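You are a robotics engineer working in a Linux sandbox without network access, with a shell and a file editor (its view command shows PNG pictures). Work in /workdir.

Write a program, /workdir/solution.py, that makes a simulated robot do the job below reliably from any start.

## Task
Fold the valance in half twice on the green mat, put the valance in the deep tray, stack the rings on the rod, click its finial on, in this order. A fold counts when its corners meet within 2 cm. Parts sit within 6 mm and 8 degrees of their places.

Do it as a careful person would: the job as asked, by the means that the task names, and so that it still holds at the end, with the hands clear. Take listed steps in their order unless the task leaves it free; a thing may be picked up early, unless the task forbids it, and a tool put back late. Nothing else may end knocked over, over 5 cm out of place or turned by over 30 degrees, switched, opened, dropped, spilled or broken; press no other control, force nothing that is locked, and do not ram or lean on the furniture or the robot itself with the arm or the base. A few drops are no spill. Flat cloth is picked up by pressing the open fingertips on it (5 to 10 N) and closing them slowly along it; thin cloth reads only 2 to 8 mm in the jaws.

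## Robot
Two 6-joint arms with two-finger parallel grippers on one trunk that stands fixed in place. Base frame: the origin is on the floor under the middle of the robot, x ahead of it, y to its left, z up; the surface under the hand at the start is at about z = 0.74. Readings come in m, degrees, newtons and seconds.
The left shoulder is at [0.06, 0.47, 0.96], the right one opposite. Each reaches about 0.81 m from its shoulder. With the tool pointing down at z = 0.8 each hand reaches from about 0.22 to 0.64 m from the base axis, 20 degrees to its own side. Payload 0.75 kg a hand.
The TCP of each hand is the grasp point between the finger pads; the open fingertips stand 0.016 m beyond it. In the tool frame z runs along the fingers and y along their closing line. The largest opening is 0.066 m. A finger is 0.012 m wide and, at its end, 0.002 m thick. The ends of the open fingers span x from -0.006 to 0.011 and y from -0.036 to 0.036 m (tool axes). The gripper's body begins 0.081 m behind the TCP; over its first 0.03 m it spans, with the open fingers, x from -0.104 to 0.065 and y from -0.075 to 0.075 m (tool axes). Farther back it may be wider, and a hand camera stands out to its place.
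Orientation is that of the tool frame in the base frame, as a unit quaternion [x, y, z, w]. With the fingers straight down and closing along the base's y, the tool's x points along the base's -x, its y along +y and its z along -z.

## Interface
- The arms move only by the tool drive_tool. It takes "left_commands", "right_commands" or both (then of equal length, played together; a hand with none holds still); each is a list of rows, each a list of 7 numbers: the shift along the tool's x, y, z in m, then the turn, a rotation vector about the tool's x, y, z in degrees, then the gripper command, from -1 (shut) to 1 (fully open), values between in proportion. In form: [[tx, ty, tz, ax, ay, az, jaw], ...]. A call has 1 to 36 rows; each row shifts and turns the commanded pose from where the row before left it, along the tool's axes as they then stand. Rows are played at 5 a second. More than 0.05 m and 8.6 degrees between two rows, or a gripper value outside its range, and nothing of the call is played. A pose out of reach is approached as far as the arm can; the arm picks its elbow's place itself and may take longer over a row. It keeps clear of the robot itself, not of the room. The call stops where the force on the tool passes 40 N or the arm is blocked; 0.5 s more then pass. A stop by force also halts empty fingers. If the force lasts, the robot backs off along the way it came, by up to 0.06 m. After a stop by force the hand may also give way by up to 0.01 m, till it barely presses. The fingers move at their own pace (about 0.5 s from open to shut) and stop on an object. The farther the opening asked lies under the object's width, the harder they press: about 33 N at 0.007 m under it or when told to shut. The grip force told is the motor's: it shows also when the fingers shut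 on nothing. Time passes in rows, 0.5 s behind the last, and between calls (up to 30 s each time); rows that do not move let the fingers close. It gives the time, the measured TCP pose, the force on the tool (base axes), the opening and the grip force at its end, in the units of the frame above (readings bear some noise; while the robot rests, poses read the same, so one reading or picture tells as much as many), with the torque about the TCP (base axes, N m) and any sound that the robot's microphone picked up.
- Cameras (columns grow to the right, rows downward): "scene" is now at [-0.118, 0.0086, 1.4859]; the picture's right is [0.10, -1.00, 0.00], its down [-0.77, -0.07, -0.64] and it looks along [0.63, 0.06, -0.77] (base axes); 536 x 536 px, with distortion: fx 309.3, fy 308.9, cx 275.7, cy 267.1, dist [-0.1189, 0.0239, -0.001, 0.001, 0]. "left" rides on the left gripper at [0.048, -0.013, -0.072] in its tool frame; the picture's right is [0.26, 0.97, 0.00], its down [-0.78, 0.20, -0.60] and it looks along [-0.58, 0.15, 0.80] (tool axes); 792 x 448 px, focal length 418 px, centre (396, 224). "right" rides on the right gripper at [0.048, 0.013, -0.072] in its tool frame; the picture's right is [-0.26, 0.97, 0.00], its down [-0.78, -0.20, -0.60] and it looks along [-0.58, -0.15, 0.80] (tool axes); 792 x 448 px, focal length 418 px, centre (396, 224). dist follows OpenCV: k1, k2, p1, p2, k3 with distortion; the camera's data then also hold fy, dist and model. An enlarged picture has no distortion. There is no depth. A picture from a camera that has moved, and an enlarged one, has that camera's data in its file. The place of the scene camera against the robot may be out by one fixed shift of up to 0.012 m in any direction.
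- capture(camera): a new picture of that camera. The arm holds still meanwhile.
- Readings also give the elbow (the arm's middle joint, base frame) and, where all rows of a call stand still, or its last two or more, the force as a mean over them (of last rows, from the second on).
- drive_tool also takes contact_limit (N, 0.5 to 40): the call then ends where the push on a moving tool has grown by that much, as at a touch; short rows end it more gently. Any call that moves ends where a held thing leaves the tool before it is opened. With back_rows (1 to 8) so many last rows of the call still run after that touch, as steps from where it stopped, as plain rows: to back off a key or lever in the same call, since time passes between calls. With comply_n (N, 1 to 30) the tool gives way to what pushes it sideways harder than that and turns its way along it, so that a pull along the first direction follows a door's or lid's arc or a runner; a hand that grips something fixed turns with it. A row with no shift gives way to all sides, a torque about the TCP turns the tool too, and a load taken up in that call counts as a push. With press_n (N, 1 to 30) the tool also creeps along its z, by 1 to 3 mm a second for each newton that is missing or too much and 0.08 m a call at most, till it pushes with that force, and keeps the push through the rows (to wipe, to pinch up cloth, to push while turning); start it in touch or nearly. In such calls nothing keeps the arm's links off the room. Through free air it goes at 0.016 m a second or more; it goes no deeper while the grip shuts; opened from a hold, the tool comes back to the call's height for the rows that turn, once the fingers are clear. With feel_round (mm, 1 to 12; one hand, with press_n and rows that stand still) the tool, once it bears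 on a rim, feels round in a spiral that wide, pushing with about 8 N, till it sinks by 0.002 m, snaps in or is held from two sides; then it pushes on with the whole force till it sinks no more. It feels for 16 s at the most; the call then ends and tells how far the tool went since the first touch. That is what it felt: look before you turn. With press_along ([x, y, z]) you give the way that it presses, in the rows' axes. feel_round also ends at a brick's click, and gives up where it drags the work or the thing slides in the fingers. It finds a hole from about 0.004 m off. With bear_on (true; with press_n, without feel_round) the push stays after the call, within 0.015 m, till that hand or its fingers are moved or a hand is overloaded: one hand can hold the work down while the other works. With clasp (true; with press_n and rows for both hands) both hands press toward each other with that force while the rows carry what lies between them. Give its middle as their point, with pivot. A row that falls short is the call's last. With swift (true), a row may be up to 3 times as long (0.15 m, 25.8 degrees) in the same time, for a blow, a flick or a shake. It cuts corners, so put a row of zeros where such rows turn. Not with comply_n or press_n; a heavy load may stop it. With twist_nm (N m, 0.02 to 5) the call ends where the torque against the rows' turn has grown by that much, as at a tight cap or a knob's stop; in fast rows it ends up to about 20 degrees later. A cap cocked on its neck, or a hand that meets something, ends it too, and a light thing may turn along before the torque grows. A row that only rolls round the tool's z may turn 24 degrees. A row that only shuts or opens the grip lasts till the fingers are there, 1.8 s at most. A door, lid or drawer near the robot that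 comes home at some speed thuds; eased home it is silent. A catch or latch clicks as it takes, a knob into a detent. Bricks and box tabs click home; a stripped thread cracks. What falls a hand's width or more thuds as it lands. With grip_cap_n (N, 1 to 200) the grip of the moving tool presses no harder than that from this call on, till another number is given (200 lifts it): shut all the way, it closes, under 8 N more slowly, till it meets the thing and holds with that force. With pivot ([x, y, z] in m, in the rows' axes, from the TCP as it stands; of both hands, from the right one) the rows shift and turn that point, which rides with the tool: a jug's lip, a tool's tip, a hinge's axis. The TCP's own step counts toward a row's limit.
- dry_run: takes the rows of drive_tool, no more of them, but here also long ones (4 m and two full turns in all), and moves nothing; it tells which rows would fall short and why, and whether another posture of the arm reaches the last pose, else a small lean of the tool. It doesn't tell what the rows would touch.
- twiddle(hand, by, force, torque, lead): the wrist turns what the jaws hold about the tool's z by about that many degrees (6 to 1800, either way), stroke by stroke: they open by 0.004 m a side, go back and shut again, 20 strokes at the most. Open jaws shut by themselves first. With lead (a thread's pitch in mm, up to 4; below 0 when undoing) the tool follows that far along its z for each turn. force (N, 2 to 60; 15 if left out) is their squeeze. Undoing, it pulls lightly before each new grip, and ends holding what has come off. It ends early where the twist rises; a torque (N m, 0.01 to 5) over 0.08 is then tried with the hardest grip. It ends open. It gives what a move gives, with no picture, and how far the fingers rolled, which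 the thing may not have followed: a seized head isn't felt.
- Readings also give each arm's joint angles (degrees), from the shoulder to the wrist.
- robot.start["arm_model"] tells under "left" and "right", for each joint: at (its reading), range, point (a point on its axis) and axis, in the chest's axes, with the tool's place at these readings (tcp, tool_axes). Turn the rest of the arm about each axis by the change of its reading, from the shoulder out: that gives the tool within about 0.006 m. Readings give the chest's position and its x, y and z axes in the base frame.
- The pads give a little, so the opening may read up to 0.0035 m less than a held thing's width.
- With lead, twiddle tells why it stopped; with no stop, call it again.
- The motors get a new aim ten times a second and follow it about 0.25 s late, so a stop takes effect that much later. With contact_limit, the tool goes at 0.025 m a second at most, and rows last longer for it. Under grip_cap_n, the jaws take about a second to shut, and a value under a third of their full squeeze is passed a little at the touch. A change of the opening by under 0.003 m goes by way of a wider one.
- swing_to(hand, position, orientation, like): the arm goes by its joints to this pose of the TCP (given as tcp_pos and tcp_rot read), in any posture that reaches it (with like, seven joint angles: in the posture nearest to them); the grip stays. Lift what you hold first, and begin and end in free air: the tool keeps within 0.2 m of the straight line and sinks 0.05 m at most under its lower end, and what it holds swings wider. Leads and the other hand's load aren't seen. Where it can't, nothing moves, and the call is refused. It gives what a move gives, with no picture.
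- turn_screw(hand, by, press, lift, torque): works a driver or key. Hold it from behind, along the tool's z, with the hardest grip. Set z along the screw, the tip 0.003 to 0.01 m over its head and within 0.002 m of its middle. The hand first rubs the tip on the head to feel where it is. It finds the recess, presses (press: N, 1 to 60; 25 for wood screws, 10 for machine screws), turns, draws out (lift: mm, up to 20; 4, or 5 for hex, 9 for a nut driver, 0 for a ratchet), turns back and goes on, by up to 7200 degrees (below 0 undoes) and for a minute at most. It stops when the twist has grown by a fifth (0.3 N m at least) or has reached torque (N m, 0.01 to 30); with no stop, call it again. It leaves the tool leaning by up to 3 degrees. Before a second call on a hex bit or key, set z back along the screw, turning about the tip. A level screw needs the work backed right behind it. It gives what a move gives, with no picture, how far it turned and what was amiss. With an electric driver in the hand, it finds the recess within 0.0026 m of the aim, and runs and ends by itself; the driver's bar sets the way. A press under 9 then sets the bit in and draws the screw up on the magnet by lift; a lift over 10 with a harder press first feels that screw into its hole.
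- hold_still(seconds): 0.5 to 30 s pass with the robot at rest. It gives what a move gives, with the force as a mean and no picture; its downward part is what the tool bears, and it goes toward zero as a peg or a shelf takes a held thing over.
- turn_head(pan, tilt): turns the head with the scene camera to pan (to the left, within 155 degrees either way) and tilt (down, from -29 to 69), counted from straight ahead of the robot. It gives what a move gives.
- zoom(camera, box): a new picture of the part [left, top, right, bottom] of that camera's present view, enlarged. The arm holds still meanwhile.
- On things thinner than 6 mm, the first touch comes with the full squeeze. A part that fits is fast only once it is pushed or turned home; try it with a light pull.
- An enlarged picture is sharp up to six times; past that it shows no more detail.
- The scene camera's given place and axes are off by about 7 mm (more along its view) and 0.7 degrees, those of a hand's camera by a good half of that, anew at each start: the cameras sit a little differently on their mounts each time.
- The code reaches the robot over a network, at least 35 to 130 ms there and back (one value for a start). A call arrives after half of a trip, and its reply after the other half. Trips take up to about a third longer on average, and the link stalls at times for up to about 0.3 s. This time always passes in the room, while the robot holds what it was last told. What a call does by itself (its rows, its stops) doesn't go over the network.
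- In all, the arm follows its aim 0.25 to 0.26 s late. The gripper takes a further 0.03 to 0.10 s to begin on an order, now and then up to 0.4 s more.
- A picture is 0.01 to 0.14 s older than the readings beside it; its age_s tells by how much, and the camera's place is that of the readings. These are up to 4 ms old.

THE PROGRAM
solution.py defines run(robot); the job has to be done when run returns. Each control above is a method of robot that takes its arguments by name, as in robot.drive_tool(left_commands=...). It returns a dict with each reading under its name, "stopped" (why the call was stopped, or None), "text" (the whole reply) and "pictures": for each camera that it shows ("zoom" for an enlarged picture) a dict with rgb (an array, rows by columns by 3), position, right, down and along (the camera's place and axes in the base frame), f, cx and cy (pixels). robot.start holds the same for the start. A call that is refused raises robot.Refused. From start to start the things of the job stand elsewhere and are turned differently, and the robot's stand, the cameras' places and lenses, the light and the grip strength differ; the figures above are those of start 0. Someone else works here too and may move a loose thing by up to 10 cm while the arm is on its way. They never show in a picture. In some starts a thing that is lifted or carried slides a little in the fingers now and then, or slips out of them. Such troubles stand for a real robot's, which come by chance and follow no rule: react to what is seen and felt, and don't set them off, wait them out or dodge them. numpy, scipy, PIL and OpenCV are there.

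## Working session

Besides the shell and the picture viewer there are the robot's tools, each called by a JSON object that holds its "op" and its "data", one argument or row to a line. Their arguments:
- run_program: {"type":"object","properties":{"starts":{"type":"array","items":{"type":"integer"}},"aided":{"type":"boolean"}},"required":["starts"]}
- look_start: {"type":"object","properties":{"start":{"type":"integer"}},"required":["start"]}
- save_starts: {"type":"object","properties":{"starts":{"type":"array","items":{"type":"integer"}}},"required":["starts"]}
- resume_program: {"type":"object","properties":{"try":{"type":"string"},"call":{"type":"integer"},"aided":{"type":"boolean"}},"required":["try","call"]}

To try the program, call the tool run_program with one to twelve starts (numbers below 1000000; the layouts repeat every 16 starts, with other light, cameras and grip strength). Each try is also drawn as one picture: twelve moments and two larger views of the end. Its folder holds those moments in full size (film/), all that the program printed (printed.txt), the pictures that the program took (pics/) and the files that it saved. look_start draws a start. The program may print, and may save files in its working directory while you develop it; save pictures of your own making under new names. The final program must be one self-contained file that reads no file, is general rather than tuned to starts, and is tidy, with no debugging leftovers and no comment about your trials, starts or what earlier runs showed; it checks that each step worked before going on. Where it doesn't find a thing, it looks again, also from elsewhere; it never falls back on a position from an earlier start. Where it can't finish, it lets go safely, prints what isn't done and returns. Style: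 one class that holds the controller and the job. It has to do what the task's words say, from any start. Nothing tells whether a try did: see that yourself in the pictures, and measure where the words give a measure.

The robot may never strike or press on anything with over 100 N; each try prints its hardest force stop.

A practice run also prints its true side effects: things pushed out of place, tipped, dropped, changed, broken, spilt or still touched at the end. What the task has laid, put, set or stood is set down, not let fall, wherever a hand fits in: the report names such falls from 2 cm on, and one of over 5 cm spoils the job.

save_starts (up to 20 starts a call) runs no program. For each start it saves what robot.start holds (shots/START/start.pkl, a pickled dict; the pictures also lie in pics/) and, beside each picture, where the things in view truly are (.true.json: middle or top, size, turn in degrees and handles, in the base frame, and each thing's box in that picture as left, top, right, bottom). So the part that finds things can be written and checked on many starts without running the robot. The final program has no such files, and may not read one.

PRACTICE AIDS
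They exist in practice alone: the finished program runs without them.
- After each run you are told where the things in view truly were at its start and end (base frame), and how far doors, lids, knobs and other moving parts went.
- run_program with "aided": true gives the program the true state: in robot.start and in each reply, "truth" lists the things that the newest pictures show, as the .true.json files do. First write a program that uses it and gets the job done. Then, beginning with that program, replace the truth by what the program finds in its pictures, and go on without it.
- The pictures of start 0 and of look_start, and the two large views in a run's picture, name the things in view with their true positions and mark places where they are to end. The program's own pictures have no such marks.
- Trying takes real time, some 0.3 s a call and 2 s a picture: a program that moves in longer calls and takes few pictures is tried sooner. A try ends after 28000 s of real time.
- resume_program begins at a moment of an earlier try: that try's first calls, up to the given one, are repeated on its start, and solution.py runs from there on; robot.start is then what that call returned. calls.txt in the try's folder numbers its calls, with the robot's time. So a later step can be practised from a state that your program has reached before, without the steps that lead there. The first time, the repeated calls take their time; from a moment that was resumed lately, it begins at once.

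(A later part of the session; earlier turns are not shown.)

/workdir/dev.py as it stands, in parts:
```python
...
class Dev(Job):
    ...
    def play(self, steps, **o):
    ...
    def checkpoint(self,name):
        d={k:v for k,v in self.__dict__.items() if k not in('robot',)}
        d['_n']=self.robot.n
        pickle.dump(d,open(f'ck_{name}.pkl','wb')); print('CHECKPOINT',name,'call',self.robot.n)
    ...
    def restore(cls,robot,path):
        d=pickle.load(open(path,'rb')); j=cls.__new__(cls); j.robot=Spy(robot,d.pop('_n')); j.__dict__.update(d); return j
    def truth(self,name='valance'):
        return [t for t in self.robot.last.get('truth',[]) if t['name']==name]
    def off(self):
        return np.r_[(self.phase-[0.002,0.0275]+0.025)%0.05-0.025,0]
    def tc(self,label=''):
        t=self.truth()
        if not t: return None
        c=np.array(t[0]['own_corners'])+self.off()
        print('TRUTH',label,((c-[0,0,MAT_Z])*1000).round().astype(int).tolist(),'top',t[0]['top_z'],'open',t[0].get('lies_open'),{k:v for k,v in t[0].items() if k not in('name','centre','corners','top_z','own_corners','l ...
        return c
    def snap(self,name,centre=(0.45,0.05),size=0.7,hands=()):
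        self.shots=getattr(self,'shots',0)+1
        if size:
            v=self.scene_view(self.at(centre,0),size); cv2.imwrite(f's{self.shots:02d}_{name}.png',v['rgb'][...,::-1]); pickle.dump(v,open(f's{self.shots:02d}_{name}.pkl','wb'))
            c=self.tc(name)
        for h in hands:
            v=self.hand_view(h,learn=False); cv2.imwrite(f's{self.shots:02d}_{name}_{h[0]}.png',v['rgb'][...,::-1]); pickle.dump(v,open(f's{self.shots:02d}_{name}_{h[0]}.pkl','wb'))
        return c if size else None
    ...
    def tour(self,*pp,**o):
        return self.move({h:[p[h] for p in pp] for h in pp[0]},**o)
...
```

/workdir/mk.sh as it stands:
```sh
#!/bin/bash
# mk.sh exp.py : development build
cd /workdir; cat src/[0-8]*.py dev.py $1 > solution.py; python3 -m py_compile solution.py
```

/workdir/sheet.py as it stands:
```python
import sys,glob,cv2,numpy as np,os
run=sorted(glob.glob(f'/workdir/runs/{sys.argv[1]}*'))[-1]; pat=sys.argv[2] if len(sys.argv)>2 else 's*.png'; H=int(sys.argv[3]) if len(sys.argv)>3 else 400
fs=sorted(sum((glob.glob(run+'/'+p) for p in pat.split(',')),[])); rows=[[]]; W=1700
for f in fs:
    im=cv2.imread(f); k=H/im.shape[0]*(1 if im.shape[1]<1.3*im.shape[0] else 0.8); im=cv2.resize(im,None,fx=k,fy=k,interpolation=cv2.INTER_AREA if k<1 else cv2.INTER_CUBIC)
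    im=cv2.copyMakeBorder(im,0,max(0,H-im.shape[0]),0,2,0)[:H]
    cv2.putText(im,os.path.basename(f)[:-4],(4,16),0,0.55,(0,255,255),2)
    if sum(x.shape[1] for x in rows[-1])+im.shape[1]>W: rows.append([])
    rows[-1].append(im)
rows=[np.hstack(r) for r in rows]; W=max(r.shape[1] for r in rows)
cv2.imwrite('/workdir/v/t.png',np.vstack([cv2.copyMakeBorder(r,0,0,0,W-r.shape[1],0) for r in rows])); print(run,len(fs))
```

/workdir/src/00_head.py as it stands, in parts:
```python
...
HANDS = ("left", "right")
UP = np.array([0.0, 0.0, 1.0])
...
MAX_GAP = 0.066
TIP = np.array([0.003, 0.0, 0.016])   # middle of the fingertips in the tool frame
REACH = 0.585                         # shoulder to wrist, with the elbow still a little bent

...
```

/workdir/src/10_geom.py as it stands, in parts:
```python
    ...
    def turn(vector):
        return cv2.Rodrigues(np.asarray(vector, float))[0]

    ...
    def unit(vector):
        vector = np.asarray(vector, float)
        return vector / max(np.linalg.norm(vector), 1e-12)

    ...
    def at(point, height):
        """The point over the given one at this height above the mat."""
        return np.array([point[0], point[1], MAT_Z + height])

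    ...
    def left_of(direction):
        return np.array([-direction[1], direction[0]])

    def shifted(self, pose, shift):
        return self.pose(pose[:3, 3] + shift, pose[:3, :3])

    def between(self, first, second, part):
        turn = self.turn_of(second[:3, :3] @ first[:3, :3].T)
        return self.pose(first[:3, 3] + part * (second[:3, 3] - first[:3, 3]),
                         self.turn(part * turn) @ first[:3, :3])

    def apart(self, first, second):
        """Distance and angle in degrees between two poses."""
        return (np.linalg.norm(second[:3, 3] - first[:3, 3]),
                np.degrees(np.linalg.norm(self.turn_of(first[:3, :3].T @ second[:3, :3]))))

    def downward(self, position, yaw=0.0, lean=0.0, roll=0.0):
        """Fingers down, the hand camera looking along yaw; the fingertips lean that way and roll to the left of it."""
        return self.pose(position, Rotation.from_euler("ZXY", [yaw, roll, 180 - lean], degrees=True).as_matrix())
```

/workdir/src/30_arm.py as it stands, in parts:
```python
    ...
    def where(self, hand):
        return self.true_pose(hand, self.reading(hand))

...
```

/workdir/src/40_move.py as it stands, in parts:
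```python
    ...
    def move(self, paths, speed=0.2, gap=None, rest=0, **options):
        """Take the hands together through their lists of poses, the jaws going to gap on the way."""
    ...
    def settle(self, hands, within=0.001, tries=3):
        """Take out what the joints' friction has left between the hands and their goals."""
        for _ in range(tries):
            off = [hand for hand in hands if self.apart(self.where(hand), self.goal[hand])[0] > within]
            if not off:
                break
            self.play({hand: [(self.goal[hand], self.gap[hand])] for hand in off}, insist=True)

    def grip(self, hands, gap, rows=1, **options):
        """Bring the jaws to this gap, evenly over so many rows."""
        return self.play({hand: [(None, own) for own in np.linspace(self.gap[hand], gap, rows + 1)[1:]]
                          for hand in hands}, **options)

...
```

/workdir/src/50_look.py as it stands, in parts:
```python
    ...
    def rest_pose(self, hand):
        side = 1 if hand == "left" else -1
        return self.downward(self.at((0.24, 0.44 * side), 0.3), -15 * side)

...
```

{"op": "resume_program", "data": {
  "try": "008_start0",
  "call": 36,
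  "aided": true
}}

```text
start 0: the program ran to its end; ended at 93 s after 44 calls; force stops 0; side effects: none; picture: runs/011_start0/film.png
truly, at the start (base frame, m): valance middle [0.434, 0.061, 0.746], its own corners [[0.379, 0.039, 0.742], [0.331, -0.185, 0.745], [0.425, 0.087, 0.754], [0.553, 0.305, 0.742]], 60% lying open; green mat top [0.612, 0.069, 0.74], turned -90.0 degrees; order tray top [0.427, -0.34, 0.745], turned -102.0 degrees; curtain ring rod middle [0.562, 0.37, 0.785], turned -88.0 degrees; curtain ring middle [0.291, 0.534, 0.745], turned 118.0 degrees; curtain ring middle [0.272, 0.398, 0.75], turned 27.0 degrees; curtain ring middle [0.337, 0.41, 0.75], turned -87.0 degrees; curtain ring middle [0.424, 0.552, 0.745], turned 167.0 degrees; curtain ring middle [0.554, 0.462, 0.745], turned -69.0 degrees; ball finial middle [0.478, 0.454, 0.755], turned -60.0 degrees; curtain ring tray middle [0.337, 0.375, 0.744], turned -87.0 degrees; deep tray middle [0.427, -0.34, 0.755], turned -102.0 degrees
truly, at the end (base frame, m): valance middle [0.49, 0.037, 0.743], its own corners [[0.261, -0.11, 0.741], [0.573, -0.127, 0.743], [0.631, 0.214, 0.745], [0.278, 0.193, 0.752]], 80% lying open; green mat top [0.612, 0.069, 0.74], turned -90.0 degrees; order tray top [0.427, -0.34, 0.745], turned -102.0 degrees; curtain ring rod middle [0.562, 0.37, 0.785], turned -88.0 degrees; curtain ring middle [0.291, 0.534, 0.745], turned 118.0 degrees; curtain ring middle [0.272, 0.398, 0.75], turned 27.0 degrees; curtain ring middle [0.337, 0.41, 0.75], turned -87.0 degrees; curtain ring middle [0.424, 0.552, 0.745], turned 167.0 degrees; curtain ring middle [0.554, 0.462, 0.745], turned -69.0 degrees; ball finial middle [0.478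, 0.454, 0.755], turned -60.0 degrees; curtain ring tray middle [0.337, 0.375, 0.744], turned -87.0 degrees; deep tray middle [0.427, -0.34, 0.755], turned -102.0 degrees
TRUTH flat [[278, -149, 1], [608, -139, 4], [642, 204, 4], [289, 199, 2]] top 0.759 open 0.85 
CHECKPOINT flat call 40
TRUTH before [[278, -149, 1], [608, -139, 4], [642, 204, 4], [289, 199, 2]] top 0.759 open 0.85 
t1 l down   corner-tip [-10.6 -22.8   0.6] tip h 0.4 Fz 10.5 gap 35.4 0.0
t1 r down   corner-tip [-20.4 -20.5  -0.4] tip h 0.4 Fz 8.2 gap 36.2 1.0
t1 l lifted corner-tip [ -8.5 -14.8  -5.2] tip h 100.2 Fz -2.2 gap 1.9 33.0
t1 r lifted corner-tip [ -64.    18.  -101.2] tip h 102.2 Fz -0.7 gap 0.0 25.8
t1 l landed corner-tip [-11.8 -26.    1. ]
t1 r landed corner-tip [-32.3  21.8   1. ]
TRUTH before [[265, -109, 1], [591, -134, 3], [638, 209, 4], [286, 202, 1]] top 0.758 open 0.83 
t2 l down   corner-tip [-11.  -13.2   0.6] tip h 0.4 Fz 11.1 gap 35.6 0.0
t2 r down   corner-tip [-17.5 -11.6   0.1] tip h 0.9 Fz 5.3 gap 30.0 0.1
t2 l lifted corner-tip [-10.2  -0.5   0.3] tip h 99.7 Fz -1.3 gap 2.4 33.3
t2 r lifted corner-tip [ -0.7 -14.   -0.1] tip h 102.1 Fz -1.0 gap 1.6 33.1
t2 l landed corner-tip [-7.1 -0.1  1. ]
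t2 r landed corner-tip [-21.  -18.7   1. ]
TRUTH before [[261, -117, 1], [580, -129, 3], [636, 211, 5], [284, 190, 1]] top 0.763 open 0.82 
t3 l down   corner-tip [ -6.  -29.1  10.8] tip h 1.2 Fz 13.9 gap 26.5 0.9
t3 r down   corner-tip [-12.1 -10.7   0.3] tip h 0.7 Fz 4.5 gap 36.2 0.1
#71 t=85 (5s) l n=6 at [294.9 175.4   1.1] err [0. 0. 0.] [0. 0. 0.] F [-0.9, 1.4, 5.4] gap 4.9 0.8  stopped in row 5 (left hand): the held thing left the tool; the commanded pose is now the measured one
#71 t=85 (5s) r n=6 at [ 274.6 -105.     0.8] err [0. 0. 0.] [0. 0. 0.] F [-0.6, 0.6, 2.7] gap 5.4 1.3  stopped in row 5 (left hand): the held thing left the tool; the commanded pose is now the measured one
    TEXT ['stopped in row 5 (left hand): the held thing left the tool; the commanded pose is now the measured one']
t3 l lifted corner-tip [-49.9 -16.2 -94.3] tip h 106.3 Fz -1.8 gap 0.0 25.5
t3 r lifted corner-tip [ 0.4 -0.1  2.1] tip h 107.9 Fz -1.0 gap 1.9 33.0
t3 l landed corner-tip [-22.  -17.3  12. ]
t3 r landed corner-tip [-10.3  -9.1   1. ]
```

```bash
cd /workdir && python3 sheet.py 011 's*.png' 350
```

```text
/workdir/runs/011_start0 7
```

View /workdir/v/t.png

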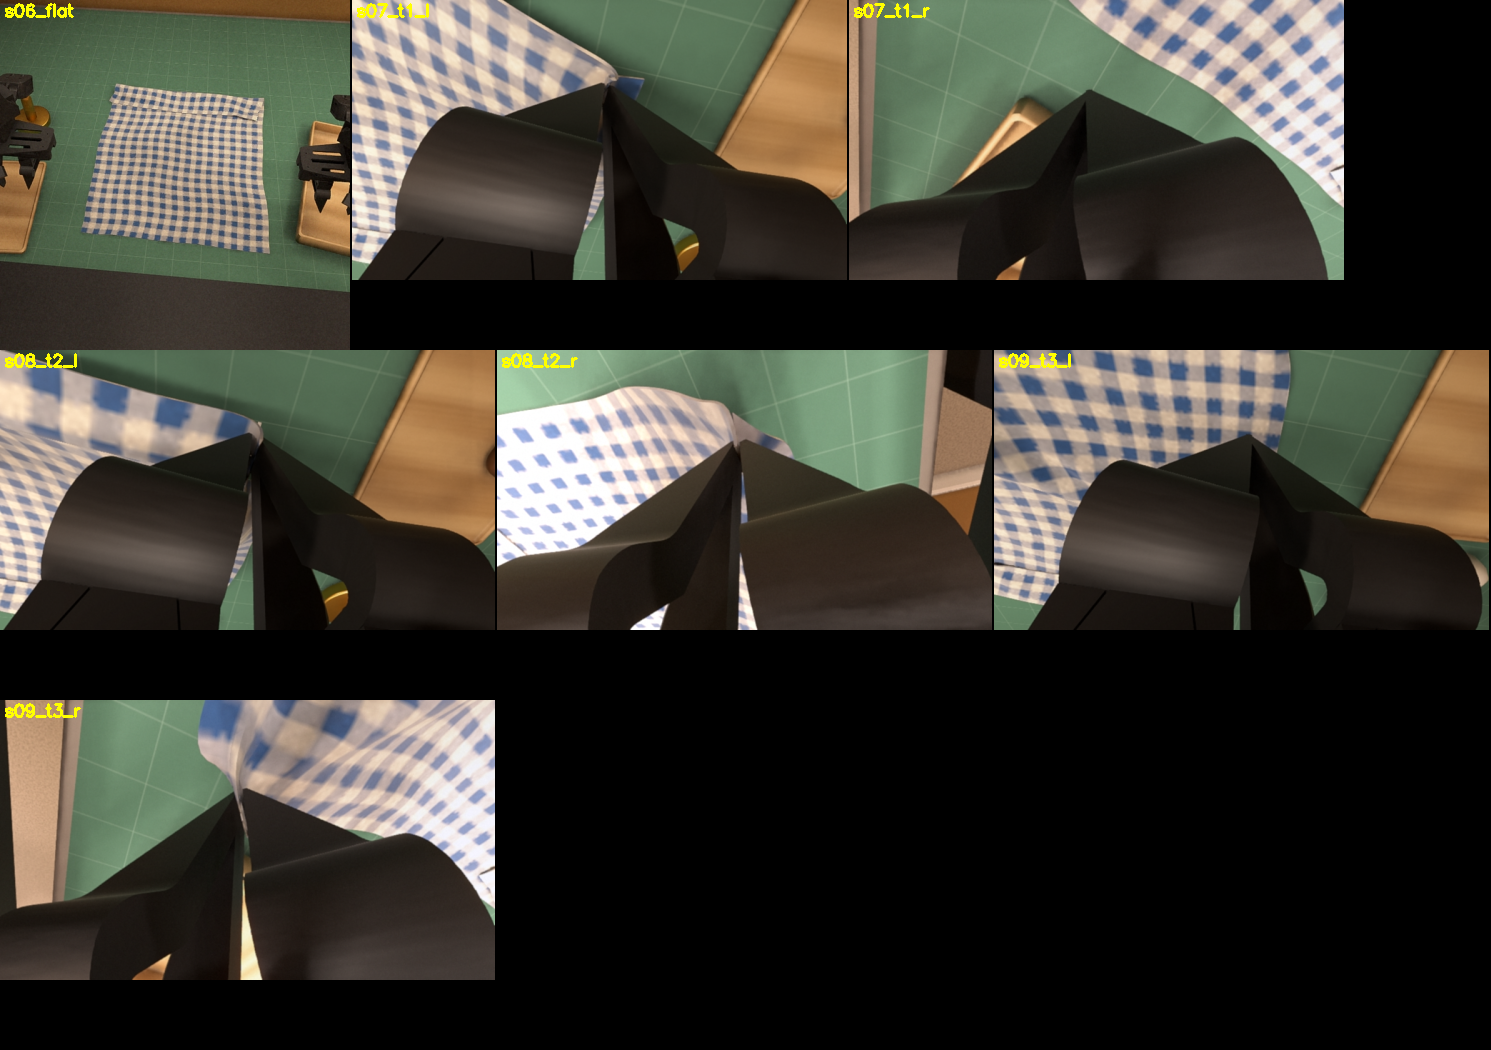

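```bash
cd /workdir && cat > src/60_cloth.py <<'E'
    # ------------------------------------------------------------------ handling cloth

    def wrist_span(self, hand, pose):
        return np.linalg.norm(pose[:3, 3] - (self.links[hand][2] + TIP[2]) * pose[:3, 2] - self.shoulder[hand])

    def reachable(self, hand, pose, axis=None):
        """The pose, leaning about a level axis by as much as the arm needs to reach it."""
        if axis is None:
            axis = self.unit(np.cross(pose[:3, 3] - self.shoulder[hand], UP))
        for lean in np.radians(np.arange(0, 60, 1)):
            leaning = self.pose(pose[:3, 3], self.turn(lean * axis) @ pose[:3, :3])
            if self.wrist_span(hand, leaning) <= REACH:
                break
        return leaning

    def across(self, hand, point, closing, lean=0.0):
        """A pose at the point whose fingers close along this direction, leaning outward as needed."""
        ahead = self.left_of(closing)
        ahead = ahead * np.sign(ahead @ (point - self.shoulder[hand])[:2])
        pose = self.downward(point, np.degrees(np.arctan2(ahead[1], ahead[0])), lean)
        return self.reachable(hand, pose, -pose[:3, 1])

    def shut(self, poses, gap, rows):
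        """Move the hands evenly to the poses while the jaws go to gap."""
        parts = np.linspace(0, 1, rows + 1)[1:]
        return self.play({hand: [(self.between(self.goal[hand], pose, part), self.gap[hand] + part * (gap - self.gap[hand]))
                                 for part in parts] for hand, pose in poses.items()})

    def pinch(self, holds, floor=0.0, lean=0.0):
        """Pleat up the cloth at each hand's (point on an edge, inward direction); the inner finger stays put."""
        down, shut = {}, {}
        for hand, (edge, inward) in holds.items():
            pose = self.across(hand, self.at(edge + (PLEAT - PINCH_GAP / 2) * inward, floor), inward, lean)
            down[hand] = self.shifted(pose, (0.005 * np.linalg.norm(pose[:2, 2]) - PRESS) * UP)
            shut[hand] = self.shifted(down[hand], np.r_[PINCH_GAP / 2 * inward, 0])
        self.move({hand: [self.shifted(pose, height * UP) for height in (0.09, 0.03)] for hand, pose in down.items()},
                  gap=PINCH_GAP)
        self.move(down, speed=0.05)
        if not self.shut(shut, 0.0, 7):
            self.shut(shut, 0.0, 3)

    def let_go(self, outward):
        """Open the outer fingers away from the inner ones, so that the pleats unfold outward, and rise."""
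        self.shut({hand: self.shifted(self.goal[hand], np.r_[PINCH_GAP / 2 * way, 0]) for hand, way in outward.items()},
                  PINCH_GAP, 4)
        self.move({hand: self.shifted(self.goal[hand], np.r_[0.01 * way, 0.08]) for hand, way in outward.items()},
                  speed=0.12)

E
python3 - <<'E'
s=open('/workdir/src/00_head.py').read()
s=s.replace('''REACH = 0.585 ''','''PLEAT = 0.031                         # length of cloth that a pinch gathers
PINCH_GAP = 0.042
PRESS = 0.002                         # how far below the surface the fingertips are sent, for 5 to 10 N
REACH = 0.578 ''')
open('/workdir/src/00_head.py','w').write(s)
E
cat >> dev.py <<'E'
    def ends(self,mid,heading,h,span):
        f=np.array([np.cos(np.radians(heading)),np.sin(np.radians(heading))]); out={}
        for hd,s in zip(HANDS,(1,-1)):
            R=self.turn(np.radians(heading)*UP)@self.held[hd]
            out[hd]=self.reachable(hd,self.pose(self.at(np.array(mid)+s*span/2*self.left_of(f),h),R))
        return out
    def take(self,heading):
        self.held={h:self.turn(-np.radians(heading)*UP)@self.goal[h][:3,:3] for h in HANDS}
        return np.linalg.norm((self.goal['left']-self.goal['right'])[:2,3])
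    def rel(self,label,pairs):
        self.robot.capture(camera='scene'); c=np.array(self.truth()[0]['own_corners'])+self.off()
        print(label,[(h[0],k,((c[k]-self.where(h)[:3,3])*1000).round().tolist()) for h,k in pairs])
E
cat > e9.py <<'E'
def run(robot):
    j=Dev.restore(robot,'/workdir/runs/011_start0/ck_flat.pkl')
    A,D=np.array([0.278,-0.149]),np.array([0.289,0.199])
    u=j.unit(D-A); f=-j.left_of(u); hd=np.degrees(np.arctan2(f[1],f[0]))
    j.pinch({'left':(D+0.01*f,-u),'right':(A+0.01*f,u)})
    span=j.take(hd); print('span',span); PP=(('left',3),('right',0))
    j.rel('pinched',PP)
    y=0.035
    j.tour(j.ends((0.33,y),0,0.1,span-0.005),j.ends((0.40,y),0,0.3,span-0.005),j.ends((0.36,y),0,0.48,span-0.005))
    j.snap('hang',(0.6,0.05),1.2,HANDS); j.rel('hang',PP)
    j.tour(j.ends((0.27,y),0,0.47,span-0.003),j.ends((0.35,y),0,0.41,span-0.003),j.ends((0.56,y),0,0.215,span-0.003),speed=0.12)
    c=j.snap('laid',(0.42,0.03),0.7)
    j.checkpoint('laid')
    L,R=c[2][:2],c[1][:2]; u=j.unit(L-R); f=-j.left_of(u); hd=np.degrees(np.arctan2(f[1],f[0]))
    T=(L+R)/2+0.01*f; S=np.array([0.56,y])
    j.tour(*[j.ends(S+(T-S)*np.sin(a)**1.15,hd,0.215*np.cos(a)**1.15+0.008,span-0.002) for a in np.radians([20,40,60,75,86])],speed=0.12)
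    j.move(j.ends(T,hd,0.007,span-0.002),speed=0.05); j.settle(HANDS,0.002,1)
    j.snap('down',(0.38,0.03),0.6,HANDS); j.rel('down',PP)
    j.let_go({'left':u,'right':-u})
    j.snap('up',(0.38,0.03),0,HANDS)
    j.verbose=False
    j.move({h:j.rest_pose(h) for h in HANDS})
    j.snap('done',(0.38,0.03),0.5)
    j.checkpoint('fold1')
E
./mk.sh e9.py
```

```text
(no output)
```

{"op": "resume_program", "data": {
  "try": "011_start0",
  "call": 40,
  "aided": true
}}

```text
start 0: the program ran to its end; ended at 67 s after 23 calls; force stops 0; side effects: none; picture: runs/012_start0/film.png
truly, at the start (base frame, m): valance middle [0.434, 0.061, 0.746], its own corners [[0.379, 0.039, 0.742], [0.331, -0.185, 0.745], [0.425, 0.087, 0.754], [0.553, 0.305, 0.742]], 60% lying open; green mat top [0.612, 0.069, 0.74], turned -90.0 degrees; order tray top [0.427, -0.34, 0.745], turned -102.0 degrees; curtain ring rod middle [0.562, 0.37, 0.785], turned -88.0 degrees; curtain ring middle [0.291, 0.534, 0.745], turned 118.0 degrees; curtain ring middle [0.272, 0.398, 0.75], turned 27.0 degrees; curtain ring middle [0.337, 0.41, 0.75], turned -87.0 degrees; curtain ring middle [0.424, 0.552, 0.745], turned 167.0 degrees; curtain ring middle [0.554, 0.462, 0.745], turned -69.0 degrees; ball finial middle [0.478, 0.454, 0.755], turned -60.0 degrees; curtain ring tray middle [0.337, 0.375, 0.744], turned -87.0 degrees; deep tray middle [0.427, -0.34, 0.755], turned -102.0 degrees
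truly, at the end (base frame, m): valance middle [0.428, 0.061, 0.744], its own corners [[0.335, -0.105, 0.745], [0.334, -0.116, 0.741], [0.318, 0.223, 0.742], [0.328, 0.214, 0.753]], 48% lying open; green mat top [0.612, 0.069, 0.74], turned -90.0 degrees; order tray top [0.427, -0.34, 0.745], turned -102.0 degrees; curtain ring rod middle [0.562, 0.37, 0.785], turned -88.0 degrees; curtain ring middle [0.291, 0.534, 0.745], turned 118.0 degrees; curtain ring middle [0.272, 0.398, 0.75], turned 27.0 degrees; curtain ring middle [0.337, 0.41, 0.75], turned -87.0 degrees; curtain ring middle [0.424, 0.552, 0.745], turned 167.0 degrees; curtain ring middle [0.554, 0.462, 0.745], turned -69.0 degrees; ball finial middle [0.478, 0.454, 0.755], turned -60.0 degrees; curtain ring tray middle [0.337, 0.375, 0.744], turned -87.0 degrees; hem guide middle [0.275, -0.614, 0.748], turned -90.0 degrees; bobbin case middle [0.35, -0.57, 0.747], turned -90.0 degrees; deep tray middle [0.427, -0.34, 0.755], turned -102.0 degrees; wound bobbin middle [0.35, -0.64, 0.746], turned -90.0 degrees; bobbin cover middle [0.445, -0.575, 0.758], turned -90.0 degrees
span 0.2861738071710737
pinched [('l', 3, [-11.0, 1.0, 1.0]), ('r', 0, [-8.0, 0.0, 0.0])]
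TRUTH hang [[351, -103, 479], [363, -122, 55], [343, 223, 64], [349, 178, 479]] top 1.239 open 0.1 
hang [('l', 3, [-12.0, 1.0, -2.0]), ('r', 0, [-8.0, 3.0, -3.0])]
TRUTH laid [[551, -102, 214], [332, -119, 3], [332, 220, 5], [550, 175, 214]] top 0.975 open 0.57 
CHECKPOINT laid call 51
TRUTH down [[334, -92, 7], [333, -120, 4], [321, 215, 9], [330, 193, 7]] top 0.77 open 0.47 
down [('l', 3, [-12.0, 1.0, 1.0]), ('r', 0, [-9.0, -1.0, -0.0])]
TRUTH done [[333, -109, 5], [332, -120, 1], [316, 219, 2], [326, 210, 13]] top 0.774 open 0.48 
CHECKPOINT fold1 call 63
```

```bash
cd /workdir && python3 sheet.py 012 's*.png' 380
```

```text
/workdir/runs/012_start0 10
```

View /workdir/v/t.png

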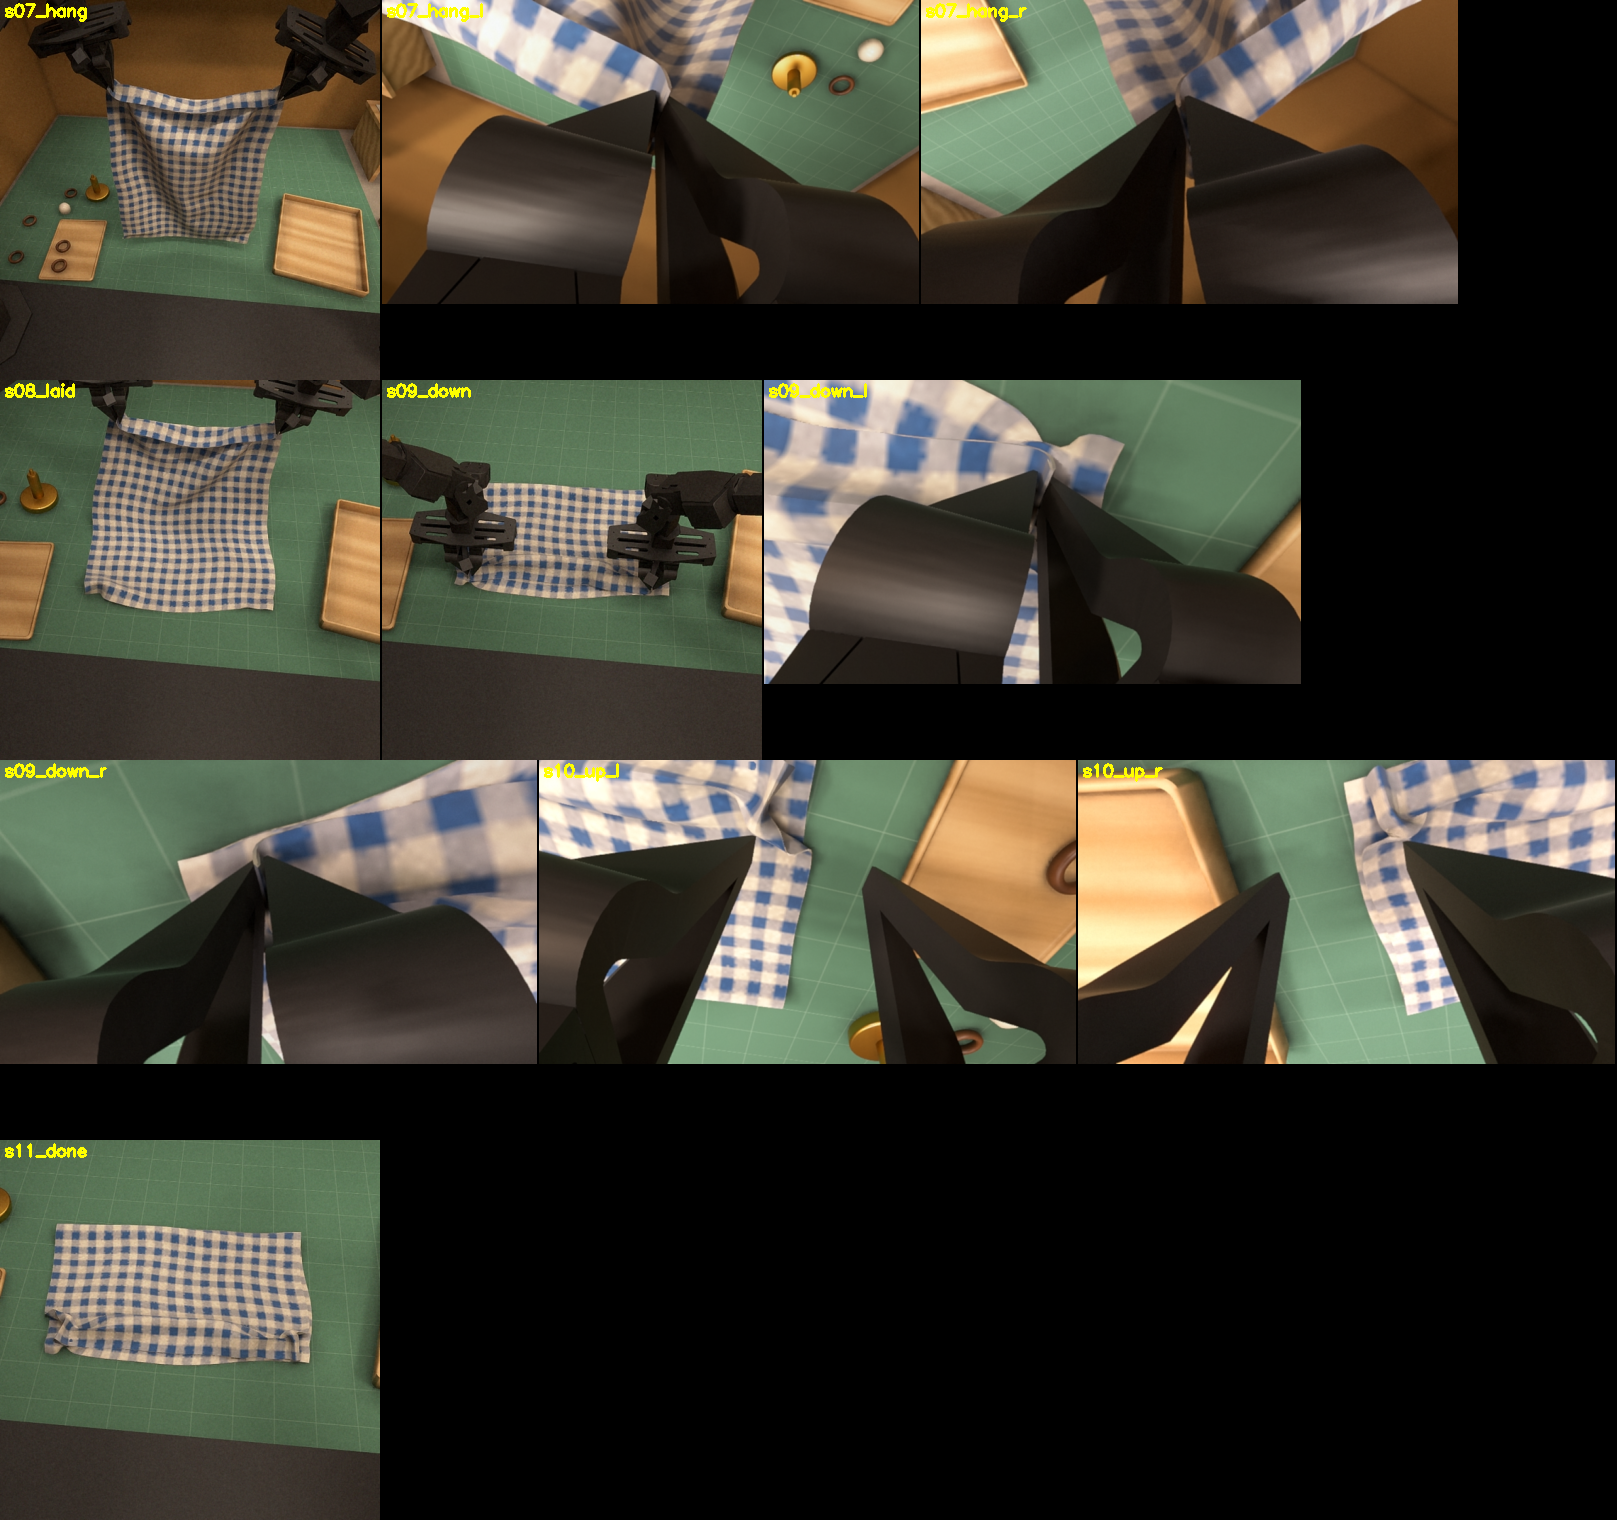

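```bash
cd /workdir && cat > e9.py <<'E'
def run(robot):
    j=Dev.restore(robot,'/workdir/runs/011_start0/ck_flat.pkl')
    A,D=np.array([0.278,-0.149]),np.array([0.289,0.199])
    u=j.unit(D-A); f=-j.left_of(u); hd=np.degrees(np.arctan2(f[1],f[0]))
    j.pinch({'left':(D,j.unit(f-u)),'right':(A,j.unit(f+u))})
    span=j.take(hd); print('span',span); PP=(('left',3),('right',0))
    j.rel('pinched',PP)
    y=0.035
    j.tour(j.ends((0.33,y),0,0.1,span-0.005),j.ends((0.40,y),0,0.3,span-0.005),j.ends((0.33,y),0,0.47,span-0.005),j.ends((0.23,y),0,0.46,span-0.005))
    j.rel('hang',PP); j.tc('hang')
    j.tour(j.ends((0.31,y),0,0.41,span-0.003),j.ends((0.53,y),0,0.21,span-0.003),speed=0.12)
    c=j.snap('laid',(0.42,0.03),0.7)
    j.checkpoint('laid')
    L,R=c[2][:2],c[1][:2]; u=j.unit(L-R); f=-j.left_of(u); hd=np.degrees(np.arctan2(f[1],f[0]))
    T=(L+R)/2+0.022*f
    j.tour(*[j.ends(T+d*f,hd,h,span-0.002) for d,h in ((0.18,0.15),(0.09,0.06),(0.03,0.02),(0.0,0.008))],speed=0.1)
    j.settle(HANDS,0.002,1)
    j.snap('down',(0.38,0.03),0,HANDS); j.rel('down',PP); j.tc('down')
    j.let_go({'left':-j.unit(f-u),'right':-j.unit(f+u)})
    j.verbose=False
    j.move({h:j.rest_pose(h) for h in HANDS})
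    j.snap('done',(0.38,0.03),0.5)
    j.checkpoint('fold1')
E
./mk.sh e9.py
```

```text
(no output)
```

{"op": "resume_program", "data": {
  "try": "011_start0",
  "call": 40,
  "aided": true
}}

```text
start 0: the program ran to its end; ended at 70 s after 16 calls; force stops 0; side effects: none; picture: runs/013_start0/film.png
truly, at the start (base frame, m): valance middle [0.434, 0.061, 0.746], its own corners [[0.379, 0.039, 0.742], [0.331, -0.185, 0.745], [0.425, 0.087, 0.754], [0.553, 0.305, 0.742]], 60% lying open; green mat top [0.612, 0.069, 0.74], turned -90.0 degrees; order tray top [0.427, -0.34, 0.745], turned -102.0 degrees; curtain ring rod middle [0.562, 0.37, 0.785], turned -88.0 degrees; curtain ring middle [0.291, 0.534, 0.745], turned 118.0 degrees; curtain ring middle [0.272, 0.398, 0.75], turned 27.0 degrees; curtain ring middle [0.337, 0.41, 0.75], turned -87.0 degrees; curtain ring middle [0.424, 0.552, 0.745], turned 167.0 degrees; curtain ring middle [0.554, 0.462, 0.745], turned -69.0 degrees; ball finial middle [0.478, 0.454, 0.755], turned -60.0 degrees; curtain ring tray middle [0.337, 0.375, 0.744], turned -87.0 degrees; deep tray middle [0.427, -0.34, 0.755], turned -102.0 degrees
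truly, at the end (base frame, m): valance middle [0.363, 0.072, 0.744], its own corners [[0.239, -0.087, 0.751], [0.229, -0.091, 0.741], [0.295, 0.242, 0.745], [0.301, 0.228, 0.748]], 52% lying open; green mat top [0.612, 0.069, 0.74], turned -90.0 degrees; order tray top [0.427, -0.34, 0.745], turned -102.0 degrees; curtain ring rod middle [0.562, 0.37, 0.785], turned -88.0 degrees; curtain ring middle [0.291, 0.534, 0.745], turned 118.0 degrees; curtain ring middle [0.272, 0.398, 0.75], turned 27.0 degrees; curtain ring middle [0.337, 0.41, 0.75], turned -87.0 degrees; curtain ring middle [0.424, 0.552, 0.745], turned 167.0 degrees; curtain ring middle [0.554, 0.462, 0.745], turned -69.0 degrees; ball finial middle [0.478, 0.454, 0.755], turned -60.0 degrees; curtain ring tray middle [0.337, 0.375, 0.744], turned -87.0 degrees; hem guide middle [0.275, -0.614, 0.748], turned -90.0 degrees; bobbin case middle [0.35, -0.57, 0.747], turned -90.0 degrees; deep tray middle [0.427, -0.34, 0.755], turned -102.0 degrees; wound bobbin middle [0.35, -0.64, 0.746], turned -90.0 degrees; bobbin cover middle [0.445, -0.575, 0.758], turned -90.0 degrees
span 0.3043331867375078
pinched [('l', 3, [-1.0, -1.0, 7.0]), ('r', 0, [4.0, -4.0, 10.0])]
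hang [('l', 3, [-2.0, 0.0, 6.0]), ('r', 0, [2.0, -3.0, 8.0])]
TRUTH hang [[230, -116, 470], [252, -91, 1], [261, 248, 25], [227, 183, 466]] top 1.21 open 0.1 
TRUTH laid [[533, -115, 221], [227, -95, 1], [293, 237, 5], [527, 184, 218]] top 0.961 open 0.65 
CHECKPOINT laid call 48
down [('l', 3, [-1.0, -1.0, 7.0]), ('r', 0, [3.0, -5.0, 10.0])]
TRUTH down [[254, -85, 18], [227, -96, 1], [293, 238, 5], [309, 213, 14]] top 0.767 open 0.51 
TRUTH done [[237, -91, 11], [227, -95, 1], [293, 238, 5], [299, 224, 8]] top 0.766 open 0.52 
CHECKPOINT fold1 call 56
```

```bash
cd /workdir && sed -i 's/W=1700/W=1900/' sheet.py && python3 sheet.py 013 's*.png' 380
```

```text
/workdir/runs/013_start0 4
```

View /workdir/v/t.png

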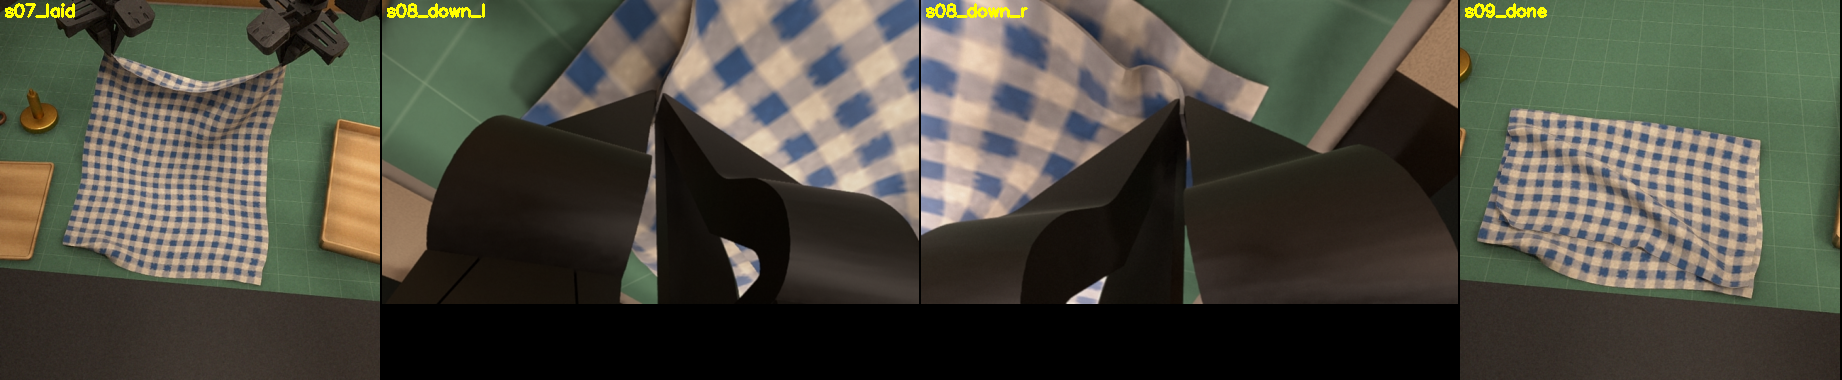

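```bash
cd /workdir && python3 -c "
import cv2,numpy as np
a=cv2.imread('runs/012_start0/s11_done.png')[90:380];b=cv2.imread('runs/013_start0/s09_done.png')[140:430]
cv2.imwrite('v/t.png',cv2.resize(np.hstack([a[:,30:480],b[:,10:460]]),None,fx=1.8,fy=1.8,interpolation=cv2.INTER_CUBIC))"
```

```text
(no output)
```

View /workdir/v/t.png

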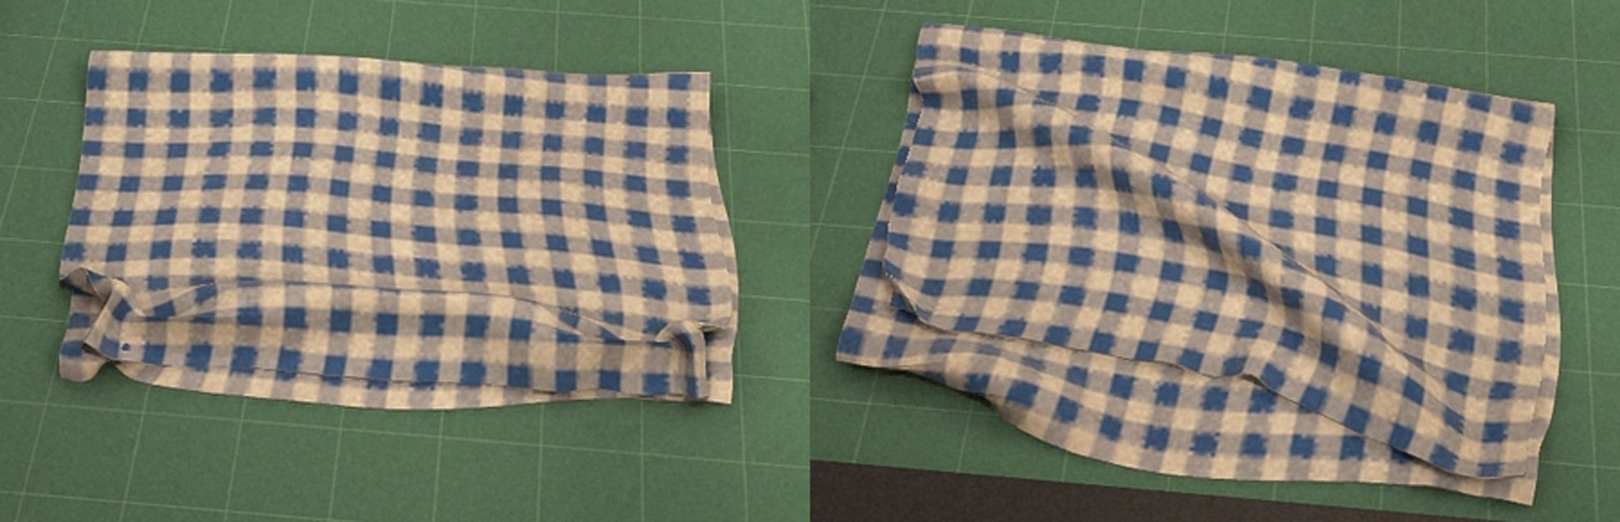

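```bash
cd /workdir && python3 - <<'E'
s=open('dev.py').read()
s=s.replace("def ends(self,mid,heading,h,span):","def ends(self,mid,heading,h,span,roll=0):")
s=s.replace("R=self.turn(np.radians(heading)*UP)@self.held[hd]\n","R=self.turn(np.radians(heading)*UP)@self.held[hd]\n            inward=self.unit(f-s*self.left_of(f)); R=self.turn(np.radians(roll)*np.cross(np.r_[inward,0],UP))@R\n")
s+='''    def landed(self,label,pairs,f):
        c=np.array(self.truth()[0]['own_corners'])+self.off(); u=self.left_of(f)
        print(label,'top-bottom (along, inward, up)',[(np.array([(c[a]-c[b])[:2]@f,-s*(c[a]-c[b])[:2]@u,(c[a]-c[b])[2]])*1000).round().tolist() for (a,b),s in zip(pairs,(1,-1))])
'''
open('dev.py','w').write(s)
E
cat > e9.py <<'E'
def run(robot):
    j=Dev.restore(robot,'/workdir/runs/011_start0/ck_flat.pkl')
    A,D=np.array([0.278,-0.149]),np.array([0.289,0.199])
    u=j.unit(D-A); f=-j.left_of(u); hd=np.degrees(np.arctan2(f[1],f[0]))
    j.pinch({'left':(D,j.unit(f-u)),'right':(A,j.unit(f+u))})
    span=j.take(hd); PP=(('left',3),('right',0)); j.span=span
    y=0.035
    j.tour(j.ends((0.32,y),0,0.08,span,0),j.ends((0.28,y),0,0.3,span+0.004,15))
    j.tour(j.ends((0.255,y),0,0.48,span+0.004,15),speed=0.1,rest=4)
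    j.rel('hang',PP); j.tc('hang'); print(j.apart(j.where('left'),j.where('right')),[j.state[h+'_contact_force'] for h in HANDS])
    j.tour(*[j.ends((x,y),0,h,span+0.004,15) for x,h in ((0.28,0.455),(0.40,0.37),(0.60,0.215))],speed=0.12)
    c=j.snap('laid',(0.45,0.03),0.7)
    j.checkpoint('laid')
    L,R=c[2][:2],c[1][:2]; u=j.unit(L-R); f=-j.left_of(u); hd=np.degrees(np.arctan2(f[1],f[0]))
    T=(L+R)/2+0.018*f
    j.tour(*[j.ends(T+d*f,hd,h,span+0.004,r) for d,h,r in ((0.19,0.16,20),(0.09,0.07,30),(0.03,0.025,30),(0.0,0.015,30))],speed=0.1)
    j.settle(HANDS,0.002,1)
    j.snap('down',(0.38,0.03),0,HANDS); j.rel('down',PP); j.tc('down')
    j.grip(HANDS,0.03,2)
    j.move({h:j.shifted(j.goal[h],-0.07*j.goal[h][:3,2]) for h in HANDS},speed=0.12)
    j.verbose=False
    j.move({h:j.rest_pose(h) for h in HANDS})
    j.snap('done',(0.42,0.03),0.45); j.landed('done',((3,2),(0,1)),f)
    j.checkpoint('fold1')
E
./mk.sh e9.py
```

```text
(no output)
```

{"op": "resume_program", "data": {
  "try": "011_start0",
  "call": 40,
  "aided": true
}}

```text
start 0: the program ran to its end; ended at 72 s after 16 calls; force stops 0; side effects: none; picture: runs/014_start0/film.png
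truly, at the start (base frame, m): valance middle [0.434, 0.061, 0.746], its own corners [[0.379, 0.039, 0.742], [0.331, -0.185, 0.745], [0.425, 0.087, 0.754], [0.553, 0.305, 0.742]], 60% lying open; green mat top [0.612, 0.069, 0.74], turned -90.0 degrees; order tray top [0.427, -0.34, 0.745], turned -102.0 degrees; curtain ring rod middle [0.562, 0.37, 0.785], turned -88.0 degrees; curtain ring middle [0.291, 0.534, 0.745], turned 118.0 degrees; curtain ring middle [0.272, 0.398, 0.75], turned 27.0 degrees; curtain ring middle [0.337, 0.41, 0.75], turned -87.0 degrees; curtain ring middle [0.424, 0.552, 0.745], turned 167.0 degrees; curtain ring middle [0.554, 0.462, 0.745], turned -69.0 degrees; ball finial middle [0.478, 0.454, 0.755], turned -60.0 degrees; curtain ring tray middle [0.337, 0.375, 0.744], turned -87.0 degrees; deep tray middle [0.427, -0.34, 0.755], turned -102.0 degrees
truly, at the end (base frame, m): valance middle [0.428, 0.049, 0.743], its own corners [[0.327, -0.123, 0.758], [0.295, -0.121, 0.747], [0.312, 0.22, 0.746], [0.35, 0.211, 0.754]], 53% lying open; green mat top [0.612, 0.069, 0.74], turned -90.0 degrees; order tray top [0.427, -0.34, 0.745], turned -102.0 degrees; curtain ring rod middle [0.562, 0.37, 0.785], turned -88.0 degrees; curtain ring middle [0.291, 0.534, 0.745], turned 118.0 degrees; curtain ring middle [0.272, 0.398, 0.75], turned 27.0 degrees; curtain ring middle [0.337, 0.41, 0.75], turned -87.0 degrees; curtain ring middle [0.424, 0.552, 0.745], turned 167.0 degrees; curtain ring middle [0.554, 0.462, 0.745], turned -69.0 degrees; ball finial middle [0.478, 0.454, 0.755], turned -60.0 degrees; curtain ring tray middle [0.337, 0.375, 0.744], turned -87.0 degrees; hem guide middle [0.275, -0.614, 0.748], turned -90.0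 degrees; bobbin case middle [0.35, -0.57, 0.747], turned -90.0 degrees; deep tray middle [0.427, -0.34, 0.755], turned -102.0 degrees; wound bobbin middle [0.35, -0.64, 0.746], turned -90.0 degrees; bobbin cover middle [0.445, -0.575, 0.758], turned -90.0 degrees
hang [('l', 3, [-2.0, 2.0, 5.0]), ('r', 0, [-5.0, -1.0, 19.0])]
TRUTH hang [[250, -120, 501], [279, -125, 38], [313, 223, 42], [253, 191, 486]] top 1.241 open 0.12 
(np.float64(0.308145988599472), np.float64(94.12722727025015)) [[-0.9, 1.4, -2.5], [-0.6, -1.7, -3.6]]
TRUTH laid [[592, -122, 236], [293, -125, 6], [311, 216, 6], [598, 188, 220]] top 0.976 open 0.68 
CHECKPOINT laid call 48
#49 t=65 (14s) l n=19 at [368.5 195.1  33.4] err [0. 0. 0.] [0. 0. 0.] F [0.7, 0.0, 0.8] gap 2.7 10.0  
#49 t=65 (14s) r n=19 at [ 340.9 -110.5   26. ] err [0. 0. 0.] [0. 0. 0.] F [0.6, 0.0, 0.9] gap 1.6 33.5  
    TEXT ['left hand out of reach, approached as far as the arm can: row 17 (row 17: joint 6 at its end (1 is at the shoulder); short by 0.016 m and 1.0 degrees)']
down [('l', 3, [-2.0, -1.0, 6.0]), ('r', 0, [-7.0, -5.0, 19.0])]
TRUTH down [[334, -116, 45], [293, -125, 6], [311, 216, 6], [366, 194, 39]] top 0.785 open 0.53 
TRUTH done [[325, -127, 18], [293, -125, 7], [310, 216, 6], [348, 207, 14]] top 0.767 open 0.53 
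done top-bottom (along, inward, up) [[38.0, 7.0, 8.0], [32.0, -0.0, 11.0]]
CHECKPOINT fold1 call 56
```

```bash
cd /workdir && python3 sheet.py 014 's*.png' 380
```

```text
/workdir/runs/014_start0 4
```

View /workdir/v/t.png

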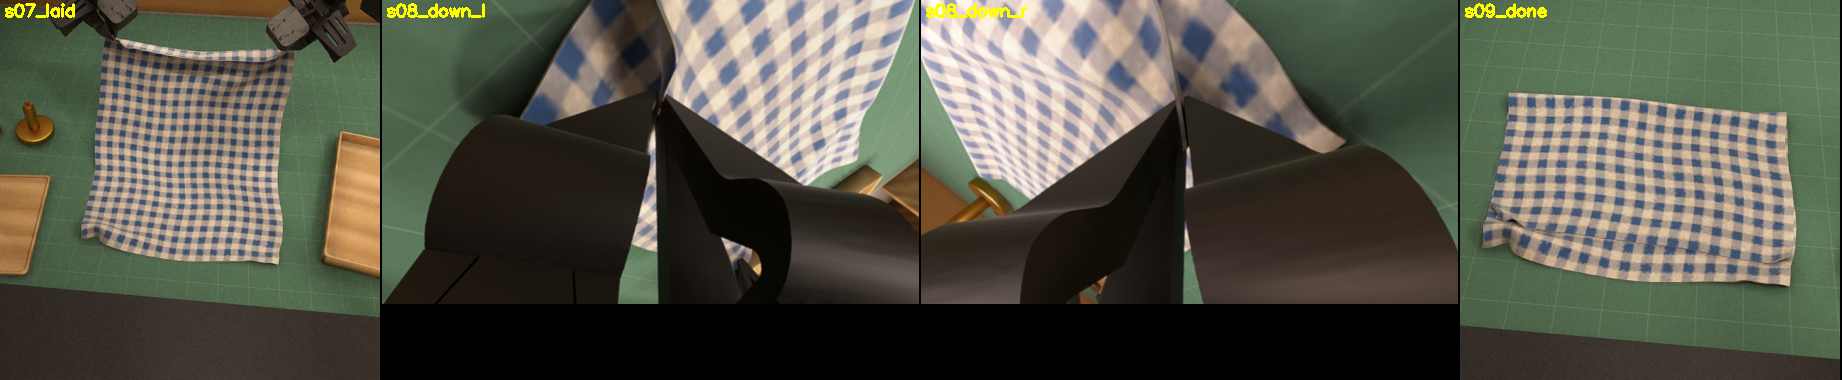

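```bash
cd /workdir && cat > e10.py <<'E'
def run(robot):
    j=Dev.restore(robot,'/workdir/runs/014_start0/ck_fold1.pkl')
    j.verbose=False
    for k in range(2):
        j.state=j.robot.hold_still(seconds=4); j.robot.capture(camera='scene'); j.tc()
    j.snap('l',(0.335,0.2),0.15); j.snap('r',(0.315,-0.12),0.15)
    j.move({'left':j.downward(j.at((0.33,0.27),0.04),-90,0),'right':j.downward(j.at((0.31,-0.18),0.05),90,0)},gap=MAX_GAP)
    j.snap('h',(0,0),0,HANDS)
E
./mk.sh e10.py
```

```text
(no output)
```

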